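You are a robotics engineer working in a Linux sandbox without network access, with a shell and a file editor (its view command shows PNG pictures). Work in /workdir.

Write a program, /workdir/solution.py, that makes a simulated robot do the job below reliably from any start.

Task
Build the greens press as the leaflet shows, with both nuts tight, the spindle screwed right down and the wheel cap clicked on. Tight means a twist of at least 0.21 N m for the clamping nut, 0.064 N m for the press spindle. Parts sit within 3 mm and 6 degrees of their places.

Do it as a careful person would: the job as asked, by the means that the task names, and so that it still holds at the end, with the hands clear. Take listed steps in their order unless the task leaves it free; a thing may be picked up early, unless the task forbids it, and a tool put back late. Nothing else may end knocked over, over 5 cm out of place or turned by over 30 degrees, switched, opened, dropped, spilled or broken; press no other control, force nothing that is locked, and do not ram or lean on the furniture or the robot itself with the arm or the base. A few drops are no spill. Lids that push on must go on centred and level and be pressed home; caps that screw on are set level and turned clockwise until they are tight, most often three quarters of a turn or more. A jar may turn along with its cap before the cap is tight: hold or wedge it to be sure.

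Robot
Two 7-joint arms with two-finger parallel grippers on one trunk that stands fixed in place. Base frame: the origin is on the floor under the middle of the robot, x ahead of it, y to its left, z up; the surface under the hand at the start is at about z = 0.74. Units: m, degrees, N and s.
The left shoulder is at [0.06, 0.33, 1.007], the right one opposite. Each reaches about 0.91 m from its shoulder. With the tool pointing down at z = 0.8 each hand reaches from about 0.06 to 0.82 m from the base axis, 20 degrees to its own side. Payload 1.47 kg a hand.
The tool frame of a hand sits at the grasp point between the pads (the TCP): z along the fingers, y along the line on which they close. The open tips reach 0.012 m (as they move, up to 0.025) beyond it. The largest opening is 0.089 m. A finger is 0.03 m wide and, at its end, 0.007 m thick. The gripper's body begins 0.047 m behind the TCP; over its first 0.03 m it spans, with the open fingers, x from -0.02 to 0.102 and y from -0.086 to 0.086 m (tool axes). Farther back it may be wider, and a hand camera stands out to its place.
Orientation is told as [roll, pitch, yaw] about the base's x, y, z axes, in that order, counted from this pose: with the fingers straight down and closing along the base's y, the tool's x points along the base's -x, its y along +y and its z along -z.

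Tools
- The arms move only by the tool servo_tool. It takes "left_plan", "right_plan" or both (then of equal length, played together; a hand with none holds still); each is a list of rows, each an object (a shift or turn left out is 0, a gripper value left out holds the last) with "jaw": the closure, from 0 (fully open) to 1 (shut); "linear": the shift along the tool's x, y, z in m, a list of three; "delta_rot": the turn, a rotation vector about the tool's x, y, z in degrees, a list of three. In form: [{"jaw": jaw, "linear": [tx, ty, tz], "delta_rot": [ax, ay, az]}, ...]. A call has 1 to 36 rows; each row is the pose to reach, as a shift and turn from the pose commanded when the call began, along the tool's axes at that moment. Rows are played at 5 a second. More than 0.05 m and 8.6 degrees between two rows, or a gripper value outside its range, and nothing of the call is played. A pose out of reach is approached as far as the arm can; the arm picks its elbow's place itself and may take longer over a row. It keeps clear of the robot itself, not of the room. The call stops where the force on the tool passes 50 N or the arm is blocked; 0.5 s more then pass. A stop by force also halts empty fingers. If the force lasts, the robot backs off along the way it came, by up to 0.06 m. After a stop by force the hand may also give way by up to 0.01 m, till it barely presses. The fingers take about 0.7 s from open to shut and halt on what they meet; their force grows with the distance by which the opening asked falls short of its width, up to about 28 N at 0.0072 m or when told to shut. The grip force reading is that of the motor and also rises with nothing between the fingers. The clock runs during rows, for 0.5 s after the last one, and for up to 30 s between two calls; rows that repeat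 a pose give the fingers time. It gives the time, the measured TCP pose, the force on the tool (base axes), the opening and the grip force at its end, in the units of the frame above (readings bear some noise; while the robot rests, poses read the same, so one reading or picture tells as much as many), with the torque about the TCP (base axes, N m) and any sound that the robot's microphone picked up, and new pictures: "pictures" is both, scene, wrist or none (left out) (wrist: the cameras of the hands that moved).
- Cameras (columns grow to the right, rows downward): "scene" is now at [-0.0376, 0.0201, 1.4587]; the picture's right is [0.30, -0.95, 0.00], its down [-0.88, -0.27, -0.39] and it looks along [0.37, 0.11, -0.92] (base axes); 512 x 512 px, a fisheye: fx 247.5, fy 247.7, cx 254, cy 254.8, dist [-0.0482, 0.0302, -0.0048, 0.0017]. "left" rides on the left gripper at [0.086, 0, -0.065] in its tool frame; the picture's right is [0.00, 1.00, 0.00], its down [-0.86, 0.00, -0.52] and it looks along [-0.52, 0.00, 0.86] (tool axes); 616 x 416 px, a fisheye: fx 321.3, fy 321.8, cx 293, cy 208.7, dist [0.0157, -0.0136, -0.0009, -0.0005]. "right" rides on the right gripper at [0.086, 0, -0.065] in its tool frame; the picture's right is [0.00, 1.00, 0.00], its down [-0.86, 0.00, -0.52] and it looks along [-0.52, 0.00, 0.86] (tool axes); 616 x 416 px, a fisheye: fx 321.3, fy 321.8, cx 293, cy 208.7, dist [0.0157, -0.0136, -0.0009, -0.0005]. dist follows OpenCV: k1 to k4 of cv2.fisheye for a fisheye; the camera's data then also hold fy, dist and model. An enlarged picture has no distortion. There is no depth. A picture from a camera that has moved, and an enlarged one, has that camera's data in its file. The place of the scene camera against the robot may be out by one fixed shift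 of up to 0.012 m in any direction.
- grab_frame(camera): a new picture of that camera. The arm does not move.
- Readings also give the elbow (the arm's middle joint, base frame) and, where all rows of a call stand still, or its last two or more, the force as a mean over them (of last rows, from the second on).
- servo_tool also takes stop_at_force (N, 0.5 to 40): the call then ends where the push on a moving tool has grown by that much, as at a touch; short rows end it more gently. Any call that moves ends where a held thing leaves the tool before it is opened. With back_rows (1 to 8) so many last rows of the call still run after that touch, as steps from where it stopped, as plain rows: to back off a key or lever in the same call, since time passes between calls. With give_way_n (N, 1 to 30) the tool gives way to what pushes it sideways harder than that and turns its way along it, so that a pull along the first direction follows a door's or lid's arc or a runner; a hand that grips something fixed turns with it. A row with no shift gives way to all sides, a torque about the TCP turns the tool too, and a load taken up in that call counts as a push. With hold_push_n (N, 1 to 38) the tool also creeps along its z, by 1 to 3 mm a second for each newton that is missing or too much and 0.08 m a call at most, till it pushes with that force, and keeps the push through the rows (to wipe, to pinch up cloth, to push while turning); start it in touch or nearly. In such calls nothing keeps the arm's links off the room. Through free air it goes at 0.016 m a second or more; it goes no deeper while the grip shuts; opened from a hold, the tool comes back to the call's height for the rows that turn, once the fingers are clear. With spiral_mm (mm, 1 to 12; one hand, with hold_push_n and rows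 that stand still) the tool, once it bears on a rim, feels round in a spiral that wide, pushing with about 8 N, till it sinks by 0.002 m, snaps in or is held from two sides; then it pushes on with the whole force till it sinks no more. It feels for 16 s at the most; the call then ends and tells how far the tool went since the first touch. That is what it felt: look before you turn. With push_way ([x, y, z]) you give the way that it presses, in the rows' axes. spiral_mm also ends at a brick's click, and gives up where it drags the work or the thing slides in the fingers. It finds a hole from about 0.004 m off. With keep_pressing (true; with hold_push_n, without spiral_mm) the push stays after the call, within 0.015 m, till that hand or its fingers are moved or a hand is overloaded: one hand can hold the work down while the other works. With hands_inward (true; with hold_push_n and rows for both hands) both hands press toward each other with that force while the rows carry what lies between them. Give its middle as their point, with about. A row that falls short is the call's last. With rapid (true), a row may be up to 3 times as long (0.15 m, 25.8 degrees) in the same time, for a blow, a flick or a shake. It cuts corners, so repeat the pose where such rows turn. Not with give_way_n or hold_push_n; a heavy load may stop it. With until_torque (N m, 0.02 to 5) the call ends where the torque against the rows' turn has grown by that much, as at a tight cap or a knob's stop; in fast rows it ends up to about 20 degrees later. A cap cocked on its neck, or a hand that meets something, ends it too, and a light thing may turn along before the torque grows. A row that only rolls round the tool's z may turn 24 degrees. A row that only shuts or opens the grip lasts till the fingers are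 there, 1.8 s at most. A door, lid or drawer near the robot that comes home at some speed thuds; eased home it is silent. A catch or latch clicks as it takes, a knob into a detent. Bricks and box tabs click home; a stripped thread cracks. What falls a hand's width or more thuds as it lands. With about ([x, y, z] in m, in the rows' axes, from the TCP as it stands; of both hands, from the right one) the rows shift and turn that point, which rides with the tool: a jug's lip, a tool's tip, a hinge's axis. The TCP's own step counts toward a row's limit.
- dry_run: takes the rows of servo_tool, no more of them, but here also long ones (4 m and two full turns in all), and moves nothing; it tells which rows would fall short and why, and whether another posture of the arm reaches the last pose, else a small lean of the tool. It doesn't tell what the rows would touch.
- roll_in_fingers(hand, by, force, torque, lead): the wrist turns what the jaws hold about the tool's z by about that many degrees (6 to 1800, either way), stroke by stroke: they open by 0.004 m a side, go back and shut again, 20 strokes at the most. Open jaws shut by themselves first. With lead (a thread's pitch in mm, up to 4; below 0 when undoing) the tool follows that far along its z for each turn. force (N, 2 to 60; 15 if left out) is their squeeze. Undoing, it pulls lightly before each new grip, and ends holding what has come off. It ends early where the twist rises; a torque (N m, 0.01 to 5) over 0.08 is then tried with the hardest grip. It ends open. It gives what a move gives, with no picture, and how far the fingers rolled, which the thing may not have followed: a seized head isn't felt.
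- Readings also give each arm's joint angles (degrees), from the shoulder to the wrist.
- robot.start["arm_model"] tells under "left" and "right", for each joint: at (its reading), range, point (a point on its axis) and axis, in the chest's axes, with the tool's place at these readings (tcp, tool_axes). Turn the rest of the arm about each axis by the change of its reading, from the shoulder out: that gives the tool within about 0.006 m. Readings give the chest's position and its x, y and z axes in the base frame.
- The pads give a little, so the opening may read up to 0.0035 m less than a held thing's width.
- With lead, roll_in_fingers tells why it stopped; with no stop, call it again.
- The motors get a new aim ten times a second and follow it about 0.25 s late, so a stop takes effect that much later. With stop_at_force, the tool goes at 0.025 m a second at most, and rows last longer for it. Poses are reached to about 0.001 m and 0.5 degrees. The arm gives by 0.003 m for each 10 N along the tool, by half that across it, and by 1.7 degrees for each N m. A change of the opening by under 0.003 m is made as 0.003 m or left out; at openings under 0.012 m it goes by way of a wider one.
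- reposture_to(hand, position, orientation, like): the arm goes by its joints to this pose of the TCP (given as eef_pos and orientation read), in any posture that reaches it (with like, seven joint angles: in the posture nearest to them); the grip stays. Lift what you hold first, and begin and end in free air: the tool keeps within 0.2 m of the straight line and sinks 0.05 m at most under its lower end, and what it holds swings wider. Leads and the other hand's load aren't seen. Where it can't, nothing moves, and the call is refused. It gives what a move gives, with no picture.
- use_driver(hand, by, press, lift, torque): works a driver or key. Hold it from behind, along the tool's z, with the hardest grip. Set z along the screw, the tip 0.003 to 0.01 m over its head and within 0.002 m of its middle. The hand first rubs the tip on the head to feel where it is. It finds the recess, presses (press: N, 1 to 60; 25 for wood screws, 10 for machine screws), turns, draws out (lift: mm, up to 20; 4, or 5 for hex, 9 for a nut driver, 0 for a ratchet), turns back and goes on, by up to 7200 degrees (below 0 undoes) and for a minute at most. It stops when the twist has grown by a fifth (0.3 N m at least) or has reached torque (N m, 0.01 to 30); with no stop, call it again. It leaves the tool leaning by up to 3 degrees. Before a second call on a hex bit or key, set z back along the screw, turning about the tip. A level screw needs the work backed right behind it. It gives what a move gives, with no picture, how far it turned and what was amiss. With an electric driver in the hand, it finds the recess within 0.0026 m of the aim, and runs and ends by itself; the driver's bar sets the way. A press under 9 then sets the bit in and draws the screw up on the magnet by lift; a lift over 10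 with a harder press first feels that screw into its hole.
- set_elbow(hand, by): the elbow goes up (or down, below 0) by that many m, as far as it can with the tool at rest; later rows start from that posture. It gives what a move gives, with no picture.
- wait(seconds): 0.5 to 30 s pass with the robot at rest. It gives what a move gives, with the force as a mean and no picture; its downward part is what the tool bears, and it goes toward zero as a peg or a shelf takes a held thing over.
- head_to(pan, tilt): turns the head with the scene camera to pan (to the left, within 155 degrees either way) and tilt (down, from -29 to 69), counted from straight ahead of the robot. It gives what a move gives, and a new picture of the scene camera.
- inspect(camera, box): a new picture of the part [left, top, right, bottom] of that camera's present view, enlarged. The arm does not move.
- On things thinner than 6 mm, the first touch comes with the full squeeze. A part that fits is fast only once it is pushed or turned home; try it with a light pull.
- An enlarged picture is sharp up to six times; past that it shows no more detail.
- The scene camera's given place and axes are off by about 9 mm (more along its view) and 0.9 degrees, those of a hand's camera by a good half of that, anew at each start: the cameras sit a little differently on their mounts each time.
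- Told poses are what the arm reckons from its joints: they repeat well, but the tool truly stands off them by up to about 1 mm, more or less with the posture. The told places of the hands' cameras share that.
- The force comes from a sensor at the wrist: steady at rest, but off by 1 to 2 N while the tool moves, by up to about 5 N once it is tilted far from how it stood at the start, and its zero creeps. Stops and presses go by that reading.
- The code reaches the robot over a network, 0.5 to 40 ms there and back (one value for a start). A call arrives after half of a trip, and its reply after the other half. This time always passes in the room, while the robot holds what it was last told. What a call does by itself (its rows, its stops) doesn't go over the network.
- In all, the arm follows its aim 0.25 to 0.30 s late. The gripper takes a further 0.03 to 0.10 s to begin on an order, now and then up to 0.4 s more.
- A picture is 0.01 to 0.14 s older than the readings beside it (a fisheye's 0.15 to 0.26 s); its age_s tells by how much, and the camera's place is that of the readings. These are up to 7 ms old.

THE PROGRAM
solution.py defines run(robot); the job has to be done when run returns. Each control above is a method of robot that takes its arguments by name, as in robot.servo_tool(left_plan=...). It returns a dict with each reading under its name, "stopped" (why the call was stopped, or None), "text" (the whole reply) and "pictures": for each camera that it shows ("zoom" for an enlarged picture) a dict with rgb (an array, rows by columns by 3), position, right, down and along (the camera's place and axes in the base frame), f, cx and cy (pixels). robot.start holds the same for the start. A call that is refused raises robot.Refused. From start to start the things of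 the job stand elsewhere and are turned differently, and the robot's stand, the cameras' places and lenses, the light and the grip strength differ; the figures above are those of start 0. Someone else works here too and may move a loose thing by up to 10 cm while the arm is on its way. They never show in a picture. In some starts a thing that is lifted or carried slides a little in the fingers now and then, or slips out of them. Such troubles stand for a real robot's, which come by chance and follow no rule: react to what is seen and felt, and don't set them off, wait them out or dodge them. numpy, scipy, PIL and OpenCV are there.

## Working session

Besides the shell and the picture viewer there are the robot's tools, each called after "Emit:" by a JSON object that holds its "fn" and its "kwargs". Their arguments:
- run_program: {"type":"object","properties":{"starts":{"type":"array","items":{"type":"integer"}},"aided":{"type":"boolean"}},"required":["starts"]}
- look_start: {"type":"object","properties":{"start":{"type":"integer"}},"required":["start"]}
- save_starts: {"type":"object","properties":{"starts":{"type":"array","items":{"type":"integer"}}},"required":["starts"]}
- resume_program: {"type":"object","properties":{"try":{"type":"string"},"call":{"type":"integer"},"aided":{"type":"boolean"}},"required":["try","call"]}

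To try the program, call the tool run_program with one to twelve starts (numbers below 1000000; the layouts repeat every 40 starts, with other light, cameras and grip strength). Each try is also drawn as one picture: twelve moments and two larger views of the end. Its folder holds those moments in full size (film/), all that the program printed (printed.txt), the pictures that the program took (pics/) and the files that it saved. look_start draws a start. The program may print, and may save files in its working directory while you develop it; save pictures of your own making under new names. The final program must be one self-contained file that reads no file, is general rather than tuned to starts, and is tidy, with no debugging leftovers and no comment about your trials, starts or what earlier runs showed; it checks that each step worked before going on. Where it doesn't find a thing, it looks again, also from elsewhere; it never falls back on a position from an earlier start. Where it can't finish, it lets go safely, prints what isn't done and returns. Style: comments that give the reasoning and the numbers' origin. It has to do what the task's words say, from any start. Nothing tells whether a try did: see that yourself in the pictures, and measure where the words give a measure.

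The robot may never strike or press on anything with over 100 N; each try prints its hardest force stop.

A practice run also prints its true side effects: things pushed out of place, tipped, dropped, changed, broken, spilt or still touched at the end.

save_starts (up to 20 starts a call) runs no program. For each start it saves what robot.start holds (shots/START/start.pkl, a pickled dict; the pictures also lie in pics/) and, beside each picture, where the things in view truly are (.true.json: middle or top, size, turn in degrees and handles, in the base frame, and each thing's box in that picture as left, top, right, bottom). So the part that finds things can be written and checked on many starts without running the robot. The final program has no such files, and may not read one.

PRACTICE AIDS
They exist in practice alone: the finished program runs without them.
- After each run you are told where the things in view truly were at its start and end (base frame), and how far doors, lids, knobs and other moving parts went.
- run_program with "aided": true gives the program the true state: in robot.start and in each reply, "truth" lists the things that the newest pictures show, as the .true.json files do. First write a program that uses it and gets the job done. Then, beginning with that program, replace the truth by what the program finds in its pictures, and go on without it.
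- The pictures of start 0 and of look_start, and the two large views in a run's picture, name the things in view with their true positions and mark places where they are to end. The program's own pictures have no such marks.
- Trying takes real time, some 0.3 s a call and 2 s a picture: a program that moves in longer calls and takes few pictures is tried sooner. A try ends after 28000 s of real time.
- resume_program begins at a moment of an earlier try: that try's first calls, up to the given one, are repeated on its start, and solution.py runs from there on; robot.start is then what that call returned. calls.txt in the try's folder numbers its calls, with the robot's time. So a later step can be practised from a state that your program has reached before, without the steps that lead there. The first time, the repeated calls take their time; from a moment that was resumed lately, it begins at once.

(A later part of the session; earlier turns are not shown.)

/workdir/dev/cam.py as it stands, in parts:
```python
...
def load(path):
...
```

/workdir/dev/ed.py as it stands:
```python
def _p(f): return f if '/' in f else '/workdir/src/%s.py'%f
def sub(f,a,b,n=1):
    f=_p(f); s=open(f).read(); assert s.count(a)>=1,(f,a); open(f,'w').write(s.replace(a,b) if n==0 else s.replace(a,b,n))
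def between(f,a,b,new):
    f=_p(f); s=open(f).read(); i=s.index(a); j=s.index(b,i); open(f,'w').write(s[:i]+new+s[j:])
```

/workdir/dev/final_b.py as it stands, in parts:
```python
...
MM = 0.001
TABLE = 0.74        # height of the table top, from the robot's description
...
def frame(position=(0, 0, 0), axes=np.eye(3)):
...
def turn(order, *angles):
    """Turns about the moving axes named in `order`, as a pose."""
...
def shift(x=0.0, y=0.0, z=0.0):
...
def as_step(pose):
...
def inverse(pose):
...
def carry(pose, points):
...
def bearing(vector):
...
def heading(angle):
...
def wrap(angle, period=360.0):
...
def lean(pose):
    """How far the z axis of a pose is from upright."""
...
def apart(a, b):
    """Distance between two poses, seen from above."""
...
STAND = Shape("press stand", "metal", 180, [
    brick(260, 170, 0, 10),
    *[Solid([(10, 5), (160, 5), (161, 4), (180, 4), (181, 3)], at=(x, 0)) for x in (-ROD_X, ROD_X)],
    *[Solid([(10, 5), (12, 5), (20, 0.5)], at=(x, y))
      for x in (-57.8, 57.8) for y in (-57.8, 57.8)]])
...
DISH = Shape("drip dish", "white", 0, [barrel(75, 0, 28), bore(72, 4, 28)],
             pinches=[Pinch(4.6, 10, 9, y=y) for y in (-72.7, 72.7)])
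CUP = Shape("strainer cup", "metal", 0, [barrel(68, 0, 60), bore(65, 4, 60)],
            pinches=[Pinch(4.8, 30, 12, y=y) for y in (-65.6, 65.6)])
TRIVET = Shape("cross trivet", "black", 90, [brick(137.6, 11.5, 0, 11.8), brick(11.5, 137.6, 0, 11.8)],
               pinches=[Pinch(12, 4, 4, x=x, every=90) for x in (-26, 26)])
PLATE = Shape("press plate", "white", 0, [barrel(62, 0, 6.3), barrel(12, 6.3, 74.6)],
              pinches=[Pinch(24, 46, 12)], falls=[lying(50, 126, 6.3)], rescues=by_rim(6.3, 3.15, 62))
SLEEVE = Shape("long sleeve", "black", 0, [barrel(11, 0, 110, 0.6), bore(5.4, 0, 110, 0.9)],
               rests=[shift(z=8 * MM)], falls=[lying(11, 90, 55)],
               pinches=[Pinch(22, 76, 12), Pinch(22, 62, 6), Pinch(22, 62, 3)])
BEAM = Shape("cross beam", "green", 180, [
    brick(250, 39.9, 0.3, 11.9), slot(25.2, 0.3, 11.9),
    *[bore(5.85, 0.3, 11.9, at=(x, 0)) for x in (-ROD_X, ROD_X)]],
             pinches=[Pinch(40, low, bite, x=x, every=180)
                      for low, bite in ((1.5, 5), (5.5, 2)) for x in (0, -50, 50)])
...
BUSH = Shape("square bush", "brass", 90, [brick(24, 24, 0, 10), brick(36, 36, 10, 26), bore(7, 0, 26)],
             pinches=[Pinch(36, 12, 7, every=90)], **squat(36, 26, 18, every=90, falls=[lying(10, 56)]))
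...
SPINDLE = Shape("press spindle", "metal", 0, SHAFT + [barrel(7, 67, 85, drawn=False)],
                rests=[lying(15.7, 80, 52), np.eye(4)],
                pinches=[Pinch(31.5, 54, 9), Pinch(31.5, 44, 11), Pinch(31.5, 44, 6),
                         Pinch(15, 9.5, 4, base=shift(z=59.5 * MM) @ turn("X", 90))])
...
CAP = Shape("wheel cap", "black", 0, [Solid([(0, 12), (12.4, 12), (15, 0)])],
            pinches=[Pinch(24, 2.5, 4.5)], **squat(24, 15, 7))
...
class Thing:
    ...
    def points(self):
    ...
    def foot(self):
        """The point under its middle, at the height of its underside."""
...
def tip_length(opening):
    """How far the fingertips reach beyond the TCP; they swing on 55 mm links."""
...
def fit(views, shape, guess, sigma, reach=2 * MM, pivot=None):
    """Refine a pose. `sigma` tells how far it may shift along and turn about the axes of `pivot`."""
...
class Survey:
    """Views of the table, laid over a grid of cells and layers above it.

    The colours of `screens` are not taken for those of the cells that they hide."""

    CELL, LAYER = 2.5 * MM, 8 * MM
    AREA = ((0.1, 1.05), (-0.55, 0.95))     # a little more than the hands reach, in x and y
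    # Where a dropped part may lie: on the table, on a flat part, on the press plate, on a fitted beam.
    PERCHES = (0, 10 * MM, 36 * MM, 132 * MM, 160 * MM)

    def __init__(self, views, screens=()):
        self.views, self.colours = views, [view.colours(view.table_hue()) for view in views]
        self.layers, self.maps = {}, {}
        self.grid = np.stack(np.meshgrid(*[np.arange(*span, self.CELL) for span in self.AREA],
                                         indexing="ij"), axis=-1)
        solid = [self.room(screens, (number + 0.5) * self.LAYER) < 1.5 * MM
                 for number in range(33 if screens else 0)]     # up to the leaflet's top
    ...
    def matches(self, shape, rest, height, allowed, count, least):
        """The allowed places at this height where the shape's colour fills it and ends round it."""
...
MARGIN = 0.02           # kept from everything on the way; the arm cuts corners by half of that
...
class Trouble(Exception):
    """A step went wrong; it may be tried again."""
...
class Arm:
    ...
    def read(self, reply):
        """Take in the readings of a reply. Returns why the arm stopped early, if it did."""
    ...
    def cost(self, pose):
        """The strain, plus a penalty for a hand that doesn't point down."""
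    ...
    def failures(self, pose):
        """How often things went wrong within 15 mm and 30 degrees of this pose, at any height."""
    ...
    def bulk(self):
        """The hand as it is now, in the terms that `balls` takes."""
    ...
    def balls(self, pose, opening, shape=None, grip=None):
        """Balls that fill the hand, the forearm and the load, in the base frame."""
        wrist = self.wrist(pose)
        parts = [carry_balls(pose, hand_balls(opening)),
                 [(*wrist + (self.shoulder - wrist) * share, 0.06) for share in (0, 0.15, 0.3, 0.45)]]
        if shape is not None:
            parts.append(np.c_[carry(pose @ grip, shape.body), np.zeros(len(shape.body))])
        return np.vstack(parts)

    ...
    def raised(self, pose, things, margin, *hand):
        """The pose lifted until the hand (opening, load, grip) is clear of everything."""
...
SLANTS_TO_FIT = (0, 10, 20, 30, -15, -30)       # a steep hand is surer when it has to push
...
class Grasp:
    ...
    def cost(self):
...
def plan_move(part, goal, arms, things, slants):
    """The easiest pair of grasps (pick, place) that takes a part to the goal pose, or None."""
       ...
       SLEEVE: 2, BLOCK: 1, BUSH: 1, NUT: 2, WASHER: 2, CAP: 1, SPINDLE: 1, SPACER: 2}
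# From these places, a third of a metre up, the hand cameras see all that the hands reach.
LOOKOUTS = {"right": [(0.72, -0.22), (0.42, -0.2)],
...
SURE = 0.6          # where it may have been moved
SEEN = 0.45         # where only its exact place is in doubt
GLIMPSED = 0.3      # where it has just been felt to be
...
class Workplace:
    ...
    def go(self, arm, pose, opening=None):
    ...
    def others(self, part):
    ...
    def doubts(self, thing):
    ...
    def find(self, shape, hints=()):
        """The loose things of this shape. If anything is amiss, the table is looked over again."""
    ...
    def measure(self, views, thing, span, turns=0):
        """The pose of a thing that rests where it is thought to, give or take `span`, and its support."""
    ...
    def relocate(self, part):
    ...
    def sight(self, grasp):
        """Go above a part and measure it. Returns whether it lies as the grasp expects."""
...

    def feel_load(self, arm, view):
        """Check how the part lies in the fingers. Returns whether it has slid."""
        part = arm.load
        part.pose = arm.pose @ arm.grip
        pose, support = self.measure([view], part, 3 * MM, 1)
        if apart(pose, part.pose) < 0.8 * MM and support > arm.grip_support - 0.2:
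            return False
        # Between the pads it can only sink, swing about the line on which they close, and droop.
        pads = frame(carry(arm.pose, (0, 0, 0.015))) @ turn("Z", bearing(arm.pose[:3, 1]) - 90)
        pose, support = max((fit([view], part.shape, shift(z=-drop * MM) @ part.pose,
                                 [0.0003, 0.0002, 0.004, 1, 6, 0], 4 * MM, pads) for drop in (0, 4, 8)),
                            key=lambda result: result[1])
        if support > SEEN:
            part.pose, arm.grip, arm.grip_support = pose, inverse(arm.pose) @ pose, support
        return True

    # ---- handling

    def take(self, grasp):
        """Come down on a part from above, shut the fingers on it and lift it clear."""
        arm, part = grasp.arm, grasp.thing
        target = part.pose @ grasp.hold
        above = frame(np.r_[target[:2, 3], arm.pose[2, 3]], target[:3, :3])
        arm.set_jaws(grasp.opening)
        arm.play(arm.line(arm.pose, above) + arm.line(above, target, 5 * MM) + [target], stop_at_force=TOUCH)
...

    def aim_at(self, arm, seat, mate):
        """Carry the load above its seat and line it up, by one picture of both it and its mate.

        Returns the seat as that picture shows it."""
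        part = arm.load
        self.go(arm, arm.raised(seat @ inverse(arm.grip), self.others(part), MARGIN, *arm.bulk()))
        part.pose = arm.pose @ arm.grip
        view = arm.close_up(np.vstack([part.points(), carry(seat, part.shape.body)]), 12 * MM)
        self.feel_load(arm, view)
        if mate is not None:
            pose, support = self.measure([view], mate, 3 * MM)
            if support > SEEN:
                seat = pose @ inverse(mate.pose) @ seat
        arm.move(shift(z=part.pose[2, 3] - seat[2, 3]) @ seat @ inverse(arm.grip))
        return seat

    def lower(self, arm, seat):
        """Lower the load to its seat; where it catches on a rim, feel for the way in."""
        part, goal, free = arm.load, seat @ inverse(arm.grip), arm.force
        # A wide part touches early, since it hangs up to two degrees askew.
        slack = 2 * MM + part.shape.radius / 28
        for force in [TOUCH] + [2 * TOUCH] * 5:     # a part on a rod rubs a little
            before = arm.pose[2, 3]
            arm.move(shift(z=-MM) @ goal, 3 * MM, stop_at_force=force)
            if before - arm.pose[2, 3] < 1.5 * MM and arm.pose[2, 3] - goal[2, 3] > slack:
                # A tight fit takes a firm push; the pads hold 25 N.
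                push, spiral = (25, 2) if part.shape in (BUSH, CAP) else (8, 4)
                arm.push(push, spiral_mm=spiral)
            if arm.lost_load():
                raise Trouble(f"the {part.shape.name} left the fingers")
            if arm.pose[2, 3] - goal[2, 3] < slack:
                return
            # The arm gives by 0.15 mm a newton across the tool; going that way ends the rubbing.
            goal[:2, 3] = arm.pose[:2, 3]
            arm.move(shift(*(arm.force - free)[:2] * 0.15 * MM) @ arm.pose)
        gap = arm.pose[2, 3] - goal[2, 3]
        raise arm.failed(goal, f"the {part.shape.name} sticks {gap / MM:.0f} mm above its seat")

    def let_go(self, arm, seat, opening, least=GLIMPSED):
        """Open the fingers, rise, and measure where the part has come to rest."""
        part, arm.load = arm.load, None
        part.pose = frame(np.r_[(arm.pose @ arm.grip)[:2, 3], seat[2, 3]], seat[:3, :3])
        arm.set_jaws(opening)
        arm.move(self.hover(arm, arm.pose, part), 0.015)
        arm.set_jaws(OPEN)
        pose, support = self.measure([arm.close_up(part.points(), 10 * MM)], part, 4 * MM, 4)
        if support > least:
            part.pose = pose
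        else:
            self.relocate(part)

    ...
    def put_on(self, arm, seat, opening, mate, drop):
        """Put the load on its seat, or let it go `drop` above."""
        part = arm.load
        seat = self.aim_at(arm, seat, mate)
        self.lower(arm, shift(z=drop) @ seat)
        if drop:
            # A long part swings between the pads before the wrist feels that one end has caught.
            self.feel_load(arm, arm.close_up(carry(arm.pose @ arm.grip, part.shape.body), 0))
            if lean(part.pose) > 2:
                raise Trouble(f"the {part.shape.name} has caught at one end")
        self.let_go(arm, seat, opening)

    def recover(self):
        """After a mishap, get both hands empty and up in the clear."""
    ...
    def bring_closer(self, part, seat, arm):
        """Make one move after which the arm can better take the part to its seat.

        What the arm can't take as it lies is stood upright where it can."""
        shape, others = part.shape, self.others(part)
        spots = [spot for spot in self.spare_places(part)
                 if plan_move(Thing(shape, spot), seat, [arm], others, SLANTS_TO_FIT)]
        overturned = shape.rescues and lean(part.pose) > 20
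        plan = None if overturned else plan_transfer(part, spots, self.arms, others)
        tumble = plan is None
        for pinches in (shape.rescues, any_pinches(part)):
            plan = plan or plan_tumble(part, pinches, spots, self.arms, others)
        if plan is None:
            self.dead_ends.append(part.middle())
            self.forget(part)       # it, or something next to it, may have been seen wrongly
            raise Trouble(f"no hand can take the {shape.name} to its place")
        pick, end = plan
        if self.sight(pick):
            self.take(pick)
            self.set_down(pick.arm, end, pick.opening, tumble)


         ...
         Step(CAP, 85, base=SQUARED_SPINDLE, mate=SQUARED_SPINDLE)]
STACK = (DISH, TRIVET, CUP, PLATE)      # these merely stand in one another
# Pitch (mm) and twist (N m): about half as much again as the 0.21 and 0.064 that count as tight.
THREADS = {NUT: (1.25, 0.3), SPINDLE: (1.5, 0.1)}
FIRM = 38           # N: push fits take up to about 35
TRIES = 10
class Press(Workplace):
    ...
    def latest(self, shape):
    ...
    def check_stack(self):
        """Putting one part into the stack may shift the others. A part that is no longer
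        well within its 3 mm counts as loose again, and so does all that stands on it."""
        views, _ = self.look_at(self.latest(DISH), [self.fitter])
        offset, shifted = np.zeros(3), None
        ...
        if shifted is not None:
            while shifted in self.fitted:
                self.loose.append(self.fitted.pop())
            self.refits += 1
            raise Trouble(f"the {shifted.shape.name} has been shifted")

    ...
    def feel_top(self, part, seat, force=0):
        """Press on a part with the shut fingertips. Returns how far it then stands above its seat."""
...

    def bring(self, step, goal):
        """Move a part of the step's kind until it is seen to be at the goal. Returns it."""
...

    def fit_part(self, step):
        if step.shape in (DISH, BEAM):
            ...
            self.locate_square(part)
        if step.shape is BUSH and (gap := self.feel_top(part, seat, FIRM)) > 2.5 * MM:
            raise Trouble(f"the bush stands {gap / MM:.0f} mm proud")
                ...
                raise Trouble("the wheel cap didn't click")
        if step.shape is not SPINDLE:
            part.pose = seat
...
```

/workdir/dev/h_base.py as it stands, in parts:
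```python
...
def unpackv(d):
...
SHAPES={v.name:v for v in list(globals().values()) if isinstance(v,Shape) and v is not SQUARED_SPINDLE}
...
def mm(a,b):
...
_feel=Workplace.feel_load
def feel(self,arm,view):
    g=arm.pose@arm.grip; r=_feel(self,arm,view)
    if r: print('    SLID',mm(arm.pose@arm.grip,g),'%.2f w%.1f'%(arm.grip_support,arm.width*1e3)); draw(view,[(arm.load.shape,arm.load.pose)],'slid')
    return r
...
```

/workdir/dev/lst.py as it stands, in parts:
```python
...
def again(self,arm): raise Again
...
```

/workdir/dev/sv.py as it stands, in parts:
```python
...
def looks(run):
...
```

View /tmp/v.png

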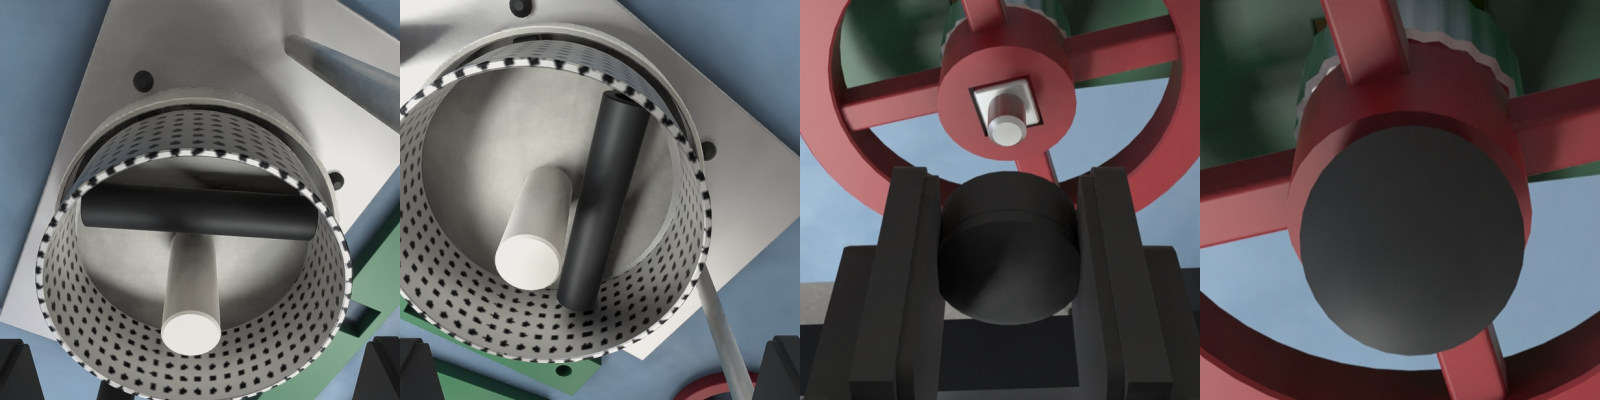

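```bash
cd /workdir; python3 - <<'E'
import sys; sys.path.insert(0,'dev')
from ed import *
# --- carrying clearance
sub('p5_arm','''            parts.append(np.c_[carry(pose @ grip, shape.body), np.zeros(len(shape.body))])
''','''            body = carry(pose @ grip, shape.body)
            if shape in (SLEEVE, PLATE, CUP):       # up to 34 mm deep in the fingers, it may slide that far
                body = np.vstack([body, body - (0, 0, 36 * MM - MARGIN)])
            parts.append(np.c_[body, np.zeros(len(body))])
''')
# --- in-hand check
between('p7_cell','    def feel_load(','    # ---- handling','''    def feel_load(self, arm, view):
        """Check how the part lies in the fingers, as it may have slid."""
        part, shape = arm.load, arm.load.shape
        part.pose = arm.pose @ arm.grip
        pose, before = self.measure([view], part, 3 * MM, 1)
        in_place = apart(pose, part.pose) < 0.8 * MM
        if in_place and before > arm.grip_support - 0.2:
            return
        # Between the pads it can only sink, as far as it is deep in them, swing about the line
        # on which they close, and droop. A small part has no lever to swing by.
        pads = frame(carry(arm.pose, (0, 0, 0.015))) @ turn("Z", bearing(arm.pose[:3, 1]) - 90)
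        depth = part.points()[:, 2].max() - carry(arm.pose, (0, 0, tip_length(arm.width)))[2]
        sigma = [0.0003, 0.0002, 0.004, 1, 6 if max(shape.radius, shape.height) > 0.03 else 1, 0]
        fits = [fit([view], shape, shift(z=-drop) @ part.pose, sigma, 4 * MM, pads)
                for drop in np.arange(0, max(depth, 9 * MM), 4 * MM)]
        # Of two matches that are about as good, the shorter slide is the likelier.
        pose, support = max(fits, key=lambda result: result[1] - 3 * abs(result[0][2, 3] - part.pose[2, 3]))
        if max(before, support) < SEEN:
            raise Trouble(f"the {shape.name} hangs askew in the fingers")
        # A poor background also spoils the match; then no other pose does any better.
        if support > (before + 0.1 if in_place else SEEN):
            part.pose, arm.grip, arm.grip_support = pose, inverse(arm.pose) @ pose, support

''')
sub('p7_cell','''    def aim_at(self, arm, seat, mate):''','''    def detour(self, arm, goal):
        """Stops on the way to a goal beside the cup that keep a small load from passing over it.

        What fell into the cup would be hard to get out again."""
        start, way = arm.pose[:3, 3] * (1, 1, 0), heading(bearing(goal[:3, 3] - arm.pose[:3, 3]))
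        for cup in (thing for thing in self.things if thing.shape is CUP and arm.load.shape.radius < 0.03):
            middle = cup.pose[:3, 3] * (1, 1, 0)
            along = np.dot(middle - start, way)
            if (0 < along < apart(arm.pose, goal) and np.linalg.norm(start + along * way - middle) < 0.08
                    and min(apart(arm.pose, cup.pose), apart(goal, cup.pose)) > 0.08):
                side = heading(bearing(way) + 90)
                stop = middle - 0.14 * np.sign(side[0]) * side + (0, 0, arm.pose[2, 3])     # the robot's side
                stop = arm.raised(frame(stop, goal[:3, :3]), self.others(arm.load), MARGIN, *arm.bulk())
                if np.isfinite(arm.cost(stop)) and not arm.failures(stop) and not arm.failures(goal):
                    yield stop

    def aim_at(self, arm, seat, mate):''')
sub('p7_cell','''        self.go(arm, arm.raised(seat @ inverse(arm.grip), self.others(part), MARGIN, *arm.bulk()))
        part.pose = arm.pose @ arm.grip
''','''        above = arm.raised(seat @ inverse(arm.grip), self.others(part), MARGIN, *arm.bulk())
        for pose in [*self.detour(arm, above), above]:
            self.go(arm, pose)
        part.pose = arm.pose @ arm.grip
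''')
sub('p7_cell','''if part.shape in (BUSH, CAP) else (8, 4)''','''if part.shape is BUSH else (8, 4)''')
sub('p7_cell','''    def let_go(self, arm, seat, opening, least=GLIMPSED):
        """Open the fingers, rise, and measure where the part has come to rest."""''','''    def let_go(self, arm, seat, opening, least):
        """Open the fingers, rise, and measure where the part has come to rest."""''')
sub('p7_cell','''        self.let_go(arm, seat, opening)

''','''        # These parts sit inside others, which hide much of them.
        self.let_go(arm, seat, opening, GLIMPSED if part.shape in (*STACK, SPINDLE) else SURE)

''')
sub('p7_cell','''# From these places, a third''','''STACK = (DISH, TRIVET, CUP, PLATE)      # these merely stand in one another
# From these places, a third''')
sub('p8_job','''STACK = (DISH, TRIVET, CUP, PLATE)      # these merely stand in one another
''','')
sub('p7_cell','''        """Make one move after which the arm can better take the part to its seat.
''','''        """Make one move after which the arm can better take the part to its seat, if one is given.
''')
sub('p7_cell','''                 if plan_move(Thing(shape, spot), seat''','''                 if seat is None or plan_move(Thing(shape, spot), seat''')
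sub('p4_find','''    # Where a dropped part may lie: on the table, on a flat part, on the press plate, on a fitted beam.
    PERCHES = (0, 10 * MM, 36 * MM, 132 * MM, 160 * MM)''','''    # Where a dropped part may lie: on the table, a flat part, the press plate, a fitted beam or the wheel.
    PERCHES = (0, 10 * MM, 36 * MM, 132 * MM, 160 * MM, 188 * MM)''')
# --- job
between('p8_job','    def bring(self','    def fit_part','''    def clutter(self, part, goal):
        """The uppermost loose thing that lies on a part of the stack or on its place, or None."""
        things = [thing for thing in self.loose if thing is not part and part.shape in STACK
                  and thing.foot()[2] > TABLE + 4 * MM
                  and min(apart(frame(thing.middle()), pose) for pose in (part.pose, goal)) < PLATE.radius]
        return max(things, key=lambda thing: thing.foot()[2], default=None)

    def trapped(self, part):
        """Whether a part lies in the open cup, where the fingers have failed to get at it."""
        plate = self.latest(PLATE)
        return (plate is not None and self.latest(BEAM) is None and self.doubts(part) > 0
                and apart(frame(part.middle()), plate.pose) < PLATE.radius)

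    def undo(self, part):
        """Count a fitted part as loose again, and all that came after it."""
        while part in self.fitted:
            self.loose.append(self.fitted.pop())
        self.refits += 1

    def bring(self, step, goal):
        """Move a part of the step's kind until it is seen to be at the goal. Returns it."""
        # A part that nothing guides is put down again if it is half the allowed 3 mm off.
        # The opening fingers shift it much the same way each time, so the aim allows for that.
        guided, puts, aside = step.mate or step.drop or step.base is not STAND, 0, np.zeros(2)
        for _ in range(TRIES + 2):
            # A part that has slipped out may have landed just where it was to go.
            part = min(self.find(step.shape, [Thing(step.shape, goal)]),
                       key=lambda part: np.linalg.norm((part.pose - goal)[:3, 3]))
            miss = as_step(inverse(goal) @ part.pose)
            miss[2] -= np.clip(miss[2], -step.entry, 0)     # it may be partly screwed in already
            askew = abs(wrap(miss[5], step.shape.period)) if step.shape is TRIVET else 0
            near = np.linalg.norm(miss[:3]) < (4 if guided else min(2.6, 1.4 + 0.2 * puts)) * MM
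            if near and max(askew, lean(part.pose)) < 3:
                return part
            moves = lean(part.pose) < 1 and plan_move(part, goal, [self.fitter], self.things, SLANTS_TO_FIT)
            if top := self.clutter(part, goal):
                self.bring_closer(top, top.pose if top.shape in STACK else None, self.fitter)
            elif self.trapped(part):        # it comes out on the plate, and may then roll anywhere
                self.undo(plate := self.latest(PLATE))
                self.outdated = True
                self.bring_closer(plate, plate.pose, self.fitter)
                raise Trouble(f"the {part.shape.name} had to be lifted out of the cup")
            elif not moves:
                self.bring_closer(part, goal, self.fitter)
            elif self.sight(pick := moves[0]):
                self.take(pick)
                seat = shift(*aside) @ moves[1].pose @ inverse(pick.hold)
                self.put_on(self.fitter, seat, pick.opening, self.latest(step.mate), step.drop)
                puts += 1
                if not guided:
                    aside = np.clip(aside - 0.7 * (part.pose - goal)[:2, 3], -1.5 * MM, 1.5 * MM)
        raise Trouble(f"the {step.shape.name} doesn't come to rest at its place")

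    def press_home(self, part, seat):
        """Press the bush or the cap home: it must end low enough, and the cap must click."""
        gap = self.feel_top(part, seat, FIRM)
        clicked = any("snap" in sound for arm in self.arms for sound in arm.heard)
        if gap > 2.5 * MM or (part.shape is CAP and not clicked):
            self.relocate(part)     # if it sat askew, the push may have thrown it off
            raise Trouble(f"the {part.shape.name} doesn't go home")

''')
between('p8_job','        if step.shape is BUSH and (gap','        if step.shape is not SPINDLE:','''        if step.shape in (BUSH, CAP):
            self.press_home(part, seat)
''')
sub('p8_job','''            while shifted in self.fitted:
                self.loose.append(self.fitted.pop())
            self.refits += 1
''','''            self.undo(shifted)
''')
E
grep -h '  top wheel cap' runs/0[3-5]*/log.txt | awk '{print $4}' | sort -n | tr '\n' ' '; grep -h 'heard' runs/0[3-5]*/log.txt | grep -o 'heard: [a-z ,]*' | sort | uniq -c; awk 'length>110' src/*.py
```

```text
-0.4 -0.2 0.0 0.2 0.2 0.3 0.4 0.5 0.7 0.7 0.7 0.8 0.9 1.0 1.0 1.1 1.1 1.3 1.7       1 heard: snap
     20 heard: snap 
      8 heard: thud 
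```

```bash
cd /workdir; python3 - <<'E'
import sys; sys.path.insert(0,'dev')
from ed import *
between('p8_job','    def press_home(','    def fit_part','''    def press_home(self, part, seat):
        """Press the bush down until it is low enough, or the cap until it clicks."""
        gap = self.feel_top(part, seat, FIRM)
        clicked = any("snap" in sound for arm in self.arms for sound in arm.heard)
        if not (clicked if part.shape is CAP else gap < 2.5 * MM):
            self.relocate(part)     # if it sat askew, the push may have thrown it off
            raise Trouble(f"the {part.shape.name} doesn't go home")

''')
sub('dev/h_base.py','''    g=arm.pose@arm.grip; r=_feel(self,arm,view)
    if r: print(''','''    g=arm.pose@arm.grip; r=_feel(self,arm,view)
    if not np.allclose(g,arm.pose@arm.grip): print(''')
E
cat > dev/flt.py <<'E'
import sys,glob,os,types
exec(''.join(open(f).read() for f in sorted(glob.glob('/workdir/src/p*.py')))); exec(open('/workdir/dev/h_base.py').read().split('_measure=Workplace')[0])
print=_print
st=pickle.load(open('/workdir/shots/0/start.pkl','rb')); R=types.SimpleNamespace(start=st)
w=Workplace(R); arm=w.arms[1]
for f in sorted(glob.glob('/workdir/runs/0[345][0-9]*/looks.pkl'))[::-1][int(sys.argv[1])::2]:
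    if f[14:17]<'038': continue
    sup=0.9
    for n,who,pv,name,g,pose,s,hid in pickle.load(open(f,'rb')):
        if who=='take': sup=s
        if who!='feel_load': continue
        v=unpackv(pv); sh=SHAPES[name]
        for fake in (0,20) if sh in (CUP,PLATE,SLEEVE) and n%3==0 else (0,):
            part=Thing(sh,shift(z=fake*MM)@g); w.things=[Thing(SHAPES[a],p) for a,p in hid]+[part]
            arm.pose=v.told@inverse(arm.mount); arm.grip=inverse(arm.pose)@part.pose; arm.load=part; arm.grip_support=sup; arm.width=sh.pinches[0].width
            t=time.time()
            try: w.feel_load(arm,v); e=''
            except Trouble as x: e=str(x)
            d=as_step(inverse(g)@part.pose)
            if e or np.abs(d[:3]).max()>3*MM or np.abs(d[3:]).max()>3.5 or fake: print(f[14:26],n,name.split()[-1],'fake' if fake else '','%.2f %.2f'%(sup,s),mm(part.pose,g),'%.2f'%arm.grip_support,e,'%.1fs'%(time.time()-t),flush=True)
E
(timeout 500 python3 dev/flt.py 0 > /tmp/f0.txt 2>&1 & timeout 500 python3 dev/flt.py 1 > /tmp/f1.txt 2>&1; wait); grep -hv fake /tmp/f0.txt /tmp/f1.txt; echo; grep -h fake /tmp/f0.txt /tmp/f1.txt | head -70
```

```text
051_start337 68 cup  0.82 0.60 [0.3 -0.1 -4.8|-0.0 -0.4 -0.0] 0.77  0.4s
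050_start334 36 cup  0.76 0.80 [-0.5 0.4 -3.0|0.5 0.6 0.0] 0.64  0.4s
046_start311 24 cup  0.71 0.72 [0.1 0.4 -3.4|0.5 -0.2 -0.0] 0.54  0.4s
046_start306 23 cup  0.78 0.78 [-0.8 0.8 -3.0|0.9 1.0 0.0] 0.55  0.4s
043_start246 15 trivet  0.67 0.73 [-0.1 0.2 3.3|0.5 0.5 -0.0] 0.60  0.2s
051_start335 5 dish  0.85 0.65 [-0.3 0.4 -3.6|0.3 0.5 -0.0] 0.64  0.3s
051_start335 72 cup  0.78 0.70 [-0.0 0.1 -3.7|0.3 0.1 -0.0] 0.87  0.4s
043_start255 13 trivet  0.73 0.74 [-1.4 0.9 -0.9|3.1 4.5 0.0] 0.78  0.2s
043_start243 15 cup  0.76 0.57 [0.2 0.1 -6.8|0.2 -0.2 -0.0] 0.88  0.4s
038_start214 19 cup  0.75 0.76 [-0.7 0.7 -26.9|0.6 0.6 0.0] 0.70  0.4s
038_start208 23 sleeve  0.77 0.62 [0.2 -0.2 -15.3|-0.1 -0.0 0.0] 0.91  0.4s
038_start205 60 bush  0.90 0.88 [0.2 -0.1 -3.8|-0.2 -0.5 -0.0] 0.88  0.3s
038_start202 27 sleeve  0.65 0.68 [0.4 0.3 -8.2|0.2 -0.2 0.0] 0.83  0.5s
038_start202 33 sleeve  0.93 0.63 [0.3 1.1 -8.8|0.4 -0.1 -0.0] 0.96  0.4s

051_start337 36 plate fake 0.88 0.79 [0.4 0.2 -0.0|0.2 -0.2 0.0] 0.77  0.4s
051_start333 21 cup fake 0.76 0.82 [-0.2 0.5 -0.5|0.3 -0.0 -0.0] 0.77  0.5s
051_start333 54 cup fake 0.75 0.80 [0.1 0.2 -0.2|0.0 -0.3 -0.0] 0.56  0.5s
050_start336 30 cup fake 0.80 0.81 [0.2 0.3 -1.2|0.5 -0.3 -0.0] 0.87  0.5s
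050_start334 36 cup fake 0.76 0.80 [-0.5 0.4 -3.0|0.5 0.6 0.0] 0.64  0.5s
048_start329 18 plate fake 0.86 0.82 [-0.1 -0.1 0.2|-0.1 0.1 0.0] 0.82  0.4s
048_start329 27 sleeve fake 0.96 0.98 [0.0 0.0 20.0|0.0 -0.0 0.0] 0.96  0.1s
048_start325 15 cup fake 0.79 0.82 [0.1 0.2 -1.0|0.1 -0.2 0.0] 0.77  0.5s
048_start325 24 sleeve fake 0.98 0.99 [0.0 -0.0 20.0|-0.0 -0.0 -0.0] 0.98  0.1s
048_start323 15 cup fake 0.77 0.77 [-0.0 0.3 -1.0|0.3 -0.0 -0.0] 0.86  0.5s
048_start323 24 sleeve fake 0.92 0.88 [0.0 0.0 20.0|-0.0 0.0 0.0] 0.92  0.1s
046_start311 24 cup fake 0.71 0.72 [0.1 0.4 -3.4|0.5 -0.2 -0.0] 0.54  0.5s
046_start308 15 cup fake 0.73 0.77 [-0.2 0.6 -0.2|1.0 0.4 -0.0] 0.70  0.5s
046_start302 27 plate fake 0.90 0.86 [0.1 -0.2 0.4|-0.1 0.2 0.0] 0.88  0.4s
046_start302 36 sleeve fake 0.93 0.91 [-0.4 -0.5 1.0|-0.2 0.1 0.0] 0.93  0.5s
046_start300 24 plate fake 0.84 0.78 [0.1 0.1 0.4|0.1 -0.2 0.0] 0.79  0.4s
046_start300 33 sleeve fake 0.74 0.80 [0.0 0.0 20.0|-0.0 -0.0 0.0] 0.74  0.2s
044_start258 24 plate fake 0.94 0.90 [-0.0 0.1 0.5|0.1 0.0 -0.0] 0.92  0.3s
044_start258 33 sleeve fake 0.95 0.95 [0.4 0.2 0.3|0.2 -0.1 -0.0] 0.93  0.6s
044_start256 27 plate fake 0.87 0.79 [0.0 0.1 0.4|0.0 -0.1 0.0] 0.75  0.4s
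044_start256 36 sleeve fake 0.96 0.93 [0.0 0.0 20.0|-0.0 0.0 -0.0] 0.96  0.1s
043_start251 18 cup fake 0.70 0.74 [-0.2 0.6 -0.2|0.9 0.3 0.0] 0.61  0.5s
043_start246 24 plate fake 0.91 0.89 [0.3 0.0 0.5|0.1 0.0 0.0] 0.88  0.3s
043_start246 33 sleeve fake 0.89 0.94 [0.1 0.5 0.4|0.1 -0.0 0.0] 0.86  0.5s
043_start241 33 cup fake 0.78 0.75 [-0.0 0.3 -1.3|0.5 -0.0 0.0] 0.85  0.5s
043_start241 42 sleeve fake 0.93 0.94 [-0.0 -0.0 20.0|-0.0 -0.0 -0.0] 0.93  0.1s
038_start213 24 plate fake 0.97 0.89 [0.9 -0.4 1.0|-0.3 -0.9 -0.0] 0.86  0.4s
038_start213 33 sleeve fake 0.98 0.99 [0.0 0.0 20.0|-0.0 -0.0 -0.0] 0.98  0.1s
038_start209 15 cup fake 0.84 0.75 [-0.5 0.9 -1.9|1.1 0.6 0.0] 0.55  0.5s
038_start207 15 cup fake 0.74 0.88 [-0.4 0.0 0.6|0.1 0.7 0.0] 0.55  0.5s
038_start207 24 sleeve fake 0.98 0.96 [0.0 -0.0 20.0|-0.0 0.0 0.0] 0.98  0.1s
038_start204 15 cup fake 0.84 0.82 [0.0 0.7 -0.3|1.2 0.0 0.0] 0.80  0.5s
038_start204 24 sleeve fake 0.77 0.76 [-0.0 -0.0 20.0|-0.0 -0.0 -0.0] 0.77  0.1s
051_start335 72 cup fake 0.78 0.70 [-0.0 0.1 -3.7|0.3 0.1 0.0] 0.87  0.5s
051_start332 21 cup fake 0.70 0.81 [0.3 1.0 -3.0|1.2 -0.3 0.0] 0.61  0.5s
051_start332 111 plate fake 0.95 0.83 [-0.3 0.2 0.1|0.1 0.1 0.0] 0.80  0.3s
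050_start335 15 cup fake 0.73 0.80 [0.0 0.0 -0.8|0.4 0.0 0.0] 0.86  0.5s
050_start332 42 plate fake 0.96 0.79 [0.1 -0.6 0.0|-0.4 0.1 -0.0] 0.78  0.3s
050_start332 87 cup fake 0.78 0.77 [0.0 0.5 -0.1|0.6 -0.2 0.0] 0.77  0.5s
050_start332 99 plate fake 0.87 0.68 [0.2 -0.3 0.2|-0.2 -0.1 0.0] 0.64  0.4s
050_start332 111 sleeve fake 0.88 0.91 [0.0 0.0 20.0|0.0 0.0 -0.0] 0.88  0.2s
048_start330 15 cup fake 0.68 0.86 [-0.0 0.1 -0.7|0.2 0.1 -0.0] 0.83  0.5s
048_start330 24 plate fake 0.85 0.79 [0.7 -0.4 0.6|-0.3 -0.8 -0.0] 0.77  0.4s
048_start330 33 sleeve fake 0.95 0.96 [0.0 -0.0 20.0|-0.0 -0.0 -0.0] 0.95  0.1s
048_start327 18 plate fake 0.93 0.88 [-0.0 0.2 0.5|0.2 0.0 -0.0] 0.90  0.3s
048_start327 27 sleeve fake 0.90 0.87 [-0.3 1.1 2.0|0.6 0.2 -0.0] 0.64  0.6s
048_start324 15 cup fake 0.85 0.83 [0.1 0.5 -0.3|0.9 -0.2 -0.0] 0.75  0.5s
048_start324 24 sleeve fake 0.94 0.92 [-0.0 0.0 20.0|-0.0 0.0 0.0] 0.94  0.1s
048_start321 24 plate fake 0.83 0.89 [0.1 0.1 0.2|0.1 0.0 0.0] 0.89  0.4s
048_start321 33 sleeve fake 0.88 0.88 [0.0 -0.0 20.0|0.0 0.0 -0.0] 0.88  0.1s
046_start309 33 plate fake 0.86 0.79 [0.4 -0.5 0.9|-0.5 -0.5 0.0] 0.73  0.3s
046_start309 42 sleeve fake 0.87 0.86 [0.3 0.3 0.5|0.3 -0.1 -0.0] 0.96  0.5s
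046_start301 21 cup fake 0.76 0.80 [0.1 0.1 -1.0|0.3 -0.1 -0.0] 0.83  0.5s
046_start301 30 sleeve fake 0.94 0.92 [-0.4 0.1 0.0|0.2 0.2 0.0] 0.97  0.5s
044_start261 78 cup fake 0.81 0.76 [0.1 0.1 -0.6|0.4 0.0 -0.0] 0.84  0.5s
044_start261 87 plate fake 0.84 0.80 [0.1 -0.4 -0.2|-0.3 -0.0 -0.0] 0.76  0.4s
044_start261 96 sleeve fake 0.96 0.99 [0.0 -0.0 20.0|0.0 0.0 -0.0] 0.96  0.1s
044_start259 15 cup fake 0.81 0.74 [-0.4 -0.1 0.0|-0.1 0.4 0.0] 0.71  0.5s
044_start259 24 sleeve fake 0.98 0.97 [0.3 -0.3 0.2|-0.0 0.0 -0.0] 0.98  0.6s
044_start257 33 plate fake 0.85 0.73 [-0.1 0.2 0.0|0.2 0.2 0.0] 0.73  0.4s
043_start255 36 plate fake 0.92 0.92 [0.2 0.2 0.5|0.1 -0.0 -0.0] 0.92  0.3s
043_start255 45 sleeve fake 0.98 0.98 [0.0 -0.0 20.0|0.0 -0.0 0.0] 0.98  0.1s
043_start250 15 cup fake 0.65 0.72 [0.0 0.6 -0.6|0.5 -0.1 -0.0] 0.67  0.5s
043_start243 15 cup fake 0.76 0.57 [0.2 0.1 -6.8|0.2 -0.2 -0.0] 0.88  0.5s
043_start243 24 plate fake 0.91 0.82 [-0.5 0.4 -0.6|0.3 0.4 0.0] 0.90  0.4s
043_start243 33 sleeve fake 0.94 0.93 [0.0 -0.0 20.0|-0.0 -0.0 -0.0] 0.94  0.1s
038_start214 24 plate fake 0.86 0.87 [-0.1 0.2 0.0|0.2 0.3 0.0] 0.95  0.3s
038_start214 33 sleeve fake 0.95 0.93 [0.0 0.0 20.0|0.0 -0.0 0.0] 0.95  0.1s
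038_start212 18 cup fake 0.70 0.84 [0.2 -0.7 -0.4|-0.8 -0.3 -0.0] 0.64  0.5s
038_start212 27 sleeve fake 0.80 0.85 [0.0 0.0 20.0|-0.0 0.0 -0.0] 0.80  0.1s
```

```bash
cd /workdir; grep -A12 '=== step 2 ' runs/038_start214/log.txt | cut -c1-200; grep -B3 -A12 'feel_load cup.* 0.37' runs/046_start304/log.txt | cut -c1-200;  grep -h "304" /tmp/f?.txt
```

```text
=== step 2 strainer cup t462 call 151
 move strainer cup left [0.423 0.389 0.74 ] [15.  0. -0.] [-62.   0.  -0.] roomy last 0.2s call 151
  o17 sight cup [-0.3 -0.7 0.0|0.0 0.0 0.0] 0.67
  o18 take cup [0.5 0.9 0.0|0.0 0.0 -0.0] 0.75
  o19 feel_load cup [1.9 -0.1 0.0|-0.0 0.0 0.1] 0.76
    SLID [-0.6 0.6 -3.4|0.7 0.7 -0.0] 0.60 w4.4
  o21 let_go cup [1.4 1.0 0.0|-0.0 0.0 0.0] 0.72
  off [0.7 0.7 0.0|0.0 0.0 -165.0]
STATE 2 call 171
=== step 3 press plate t489 call 171
 move press plate left [ 0.657 -0.109  0.74 ] [-30.  20.  -0.] [-17.  20.  -0.] roomy last 0.1s call 171
  o22 sight plate [-1.6 -0.8 0.0|0.0 0.0 -0.0] 0.85
  o23 take plate [0.2 0.2 0.0|0.0 -0.0 -0.0] 0.86
 pick strainer cup left (0.509 0.529 z30 lean0 b-0) [30.  0. -0.] w5 roomy t583 call 183
  o21 sight cup [-0.8 -0.1 0.0|0.0 0.0 -0.0] 0.69
  o22 take cup [1.6 0.7 0.0|0.0 -0.0 -0.0] 0.78
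  o23 feel_load cup [2.7 -2.3 0.0|0.0 -0.0 -0.0] 0.37
    SLID [0.0 0.0 0.0|0.0 0.0 0.0] 0.78 w4.3
   #197 servo l {'stop_at_force': 5} z108.8 F [-0.3, 0.6, -1.3] w 0.0043 stopped in row 5 (left hand): FORCE;  
   #199 servo l {'stop_at_force': 10} z101.7 F [-0.1, 0.4, -0.8] w 0.0043 stopped in row 5 (left hand): FORCE;  
   #201 servo l {'stop_at_force': 10} z101.5 F [-0.3, 0.2, 0.6] w 0.0043 stopped in row 5 (left hand): FORCE;  
   #202 servo l {'hold_push_n': 8, 'spiral_mm': 4} z101.4 F [1.0, 0.8, 4.5] w 0.0043 the left tool went since the first touch: [-0.0001, 0.0002, 0.0] 
   #204 servo l {'stop_at_force': 10} z101.4 F [0.4, 0.3, 0.5] w 0.0043 stopped in row 5 (left hand): FORCE;  
   #205 servo l {'hold_push_n': 8, 'spiral_mm': 4} z101.1 F [0.8, 1.4, 4.6] w 0.0043 the left tool went since the first touch: [-0.0004, -0.0011, -0.0001] 
   #207 servo l {'stop_at_force': 10} z101.1 F [-0.6, 0.5, 0.8] w 0.0043 stopped in row 5 (left hand): FORCE;  
   #208 servo l {'hold_push_n': 8, 'spiral_mm': 4} z101.0 F [0.5, 1.2, 5.8] w 0.0043 the left tool went since the first touch: [-0.0003, -0.0007, -0.0001] 
   #210 servo l {'stop_at_force': 10} z101.1 F [-0.3, 0.3, 0.9] w 0.0043 stopped in row 5 (left hand): FORCE;  
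   #211 servo l {'hold_push_n': 8, 'spiral_mm': 4} z100.8 F [-1.8, -1.2, 6.2] w 0.0043 the left tool went since the first touch: [0.002, 0.0008, -0.0003] 
TROUBLE the strainer cup sticks 21 mm above its seat
```

```bash
cd /workdir; python3 - <<'E'
import sys; sys.path.insert(0,'dev')
from ed import *
between('p7_cell','''        fits = [fit([view], shape, shift(z=-drop)''','    # ---- handling','''        matches = []
        for drop in np.arange(0, max(depth, 9 * MM), 4 * MM):
            pose, support = fit([view], shape, shift(z=-drop) @ part.pose, sigma, 4 * MM, pads)
            slide = abs(pose[2, 3] - part.pose[2, 3])
            # A poor background also spoils a match, and the cup's holes match anywhere. So unless
            # the part was seen to be a little off, a new pose has to do clearly better than the old.
            if support > max(SEEN, before + 0.1 if in_place or slide > 0.01 else 0):
                matches.append((support - 3 * slide, support, pose))
        if matches:
            _, arm.grip_support, part.pose = max(matches, key=lambda match: match[0])
            arm.grip = inverse(arm.pose) @ part.pose
        elif before < SEEN:
            raise Trouble(f"the {shape.name} hangs askew in the fingers")

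''')
E
ls runs/046_start304/ | grep -v jpg | tr '\n' ' '; sed -i 's/for fake in (0,20) if sh in (CUP,PLATE,SLEEVE) and n%3==0 else (0,):/for fake in (0,):/' dev/flt.py; (timeout 500 python3 dev/flt.py 0 > /tmp/f0.txt 2>&1 & timeout 500 python3 dev/flt.py 1 > /tmp/f1.txt 2>&1; wait); cat /tmp/f0.txt /tmp/f1.txt; cat dev/h_drop.py; cat dev/h_mis.py
```

```text
log.txt pics printed.txt solution.py state_0.pkl state_1.pkl state_2.pkl state_3.pkl state_4.pkl state_5.pkl state_6.pkl state_7.pkl state_s.pkl survey.pkl survey0.pkl survey1.pkl 051_start337 68 cup  0.82 0.60 [0.3 -0.1 -4.8|-0.0 -0.4 -0.0] 0.77  0.4s
050_start334 36 cup  0.76 0.80 [-0.5 0.4 -3.0|0.5 0.6 0.0] 0.64  0.4s
046_start311 24 cup  0.71 0.72 [0.1 0.4 -3.4|0.5 -0.2 -0.0] 0.54  0.4s
046_start306 23 cup  0.78 0.78 [-0.8 0.8 -3.0|0.9 1.0 0.0] 0.55  0.4s
043_start246 15 trivet  0.67 0.73 [-0.1 0.2 3.3|0.5 0.5 -0.0] 0.60  0.3s
051_start335 5 dish  0.85 0.65 [-0.3 0.4 -3.6|0.3 0.5 -0.0] 0.64  0.3s
051_start335 72 cup  0.78 0.70 [-0.0 0.1 -3.7|0.3 0.1 -0.0] 0.87  0.4s
043_start255 13 trivet  0.73 0.74 [-1.4 0.9 -0.9|3.1 4.5 0.0] 0.78  0.2s
043_start243 15 cup  0.76 0.57 [0.2 0.1 -6.8|0.2 -0.2 -0.0] 0.88  0.4s
038_start214 19 cup  0.75 0.76 [-0.6 0.6 -3.4|0.7 0.7 0.0] 0.60  0.4s
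038_start208 23 sleeve  0.77 0.62 [0.2 -0.2 -15.3|-0.1 -0.0 0.0] 0.91  0.4s
038_start205 60 bush  0.90 0.88 [0.2 -0.1 -3.8|-0.2 -0.5 -0.0] 0.88  0.3s
038_start202 27 sleeve  0.65 0.68 [0.4 0.3 -8.2|0.2 -0.2 0.0] 0.83  0.5s
038_start202 33 sleeve  0.93 0.63 [0.3 1.1 -8.8|0.4 -0.1 -0.0] 0.96  0.5s

DROP=0.16; STEP_LIMIT=1500

STOP_AFTER=4; STEP_LIMIT=1500
MODE=0
while True:
    try: os.mkdir('/workdir/dev/modes/%d'%MODE); break
    except FileExistsError: MODE+=1
    except Exception: MODE=int(RNG.integers(4)); break
MODE=(3,3,1,2)[MODE%4]; DONE=[0]
say('MODE',MODE)
_bring2=Press.bring
def bring2(self,step,goal):
    if not DONE[0] and (MODE,step.shape) in ((0,DISH),(1,CUP)):
        DONE[0]=1; goal=shift(*(heading(RNG.uniform(0,360))*3.2*MM))@goal; print('  GOAL SHIFTED')
    return _bring2(self,step,goal)
Press.bring=bring2
_cs=Press.check_stack
def check_stack(self):
    if MODE<2 and DONE[0]<2:
        if len(self.fitted)<5: return
        DONE[0]=2
    print(' CHECK t%.0f'%(time.time()-T0)); _cs(self); print(' CHECKED t%.0f'%(time.time()-T0))
Press.check_stack=check_stack
_aim=Workplace.aim_at
def aim_at(self,arm,seat,mate):
    if not DONE[0] and (MODE,arm.load.shape) in ((2,CUP),(3,PLATE)):
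        DONE[0]=1; seat=shift(*(heading(RNG.uniform(0,360))*6.5*MM))@seat; print('  MISAIMED')
    return _aim(self,arm,seat,mate)
Workplace.aim_at=aim_at
```

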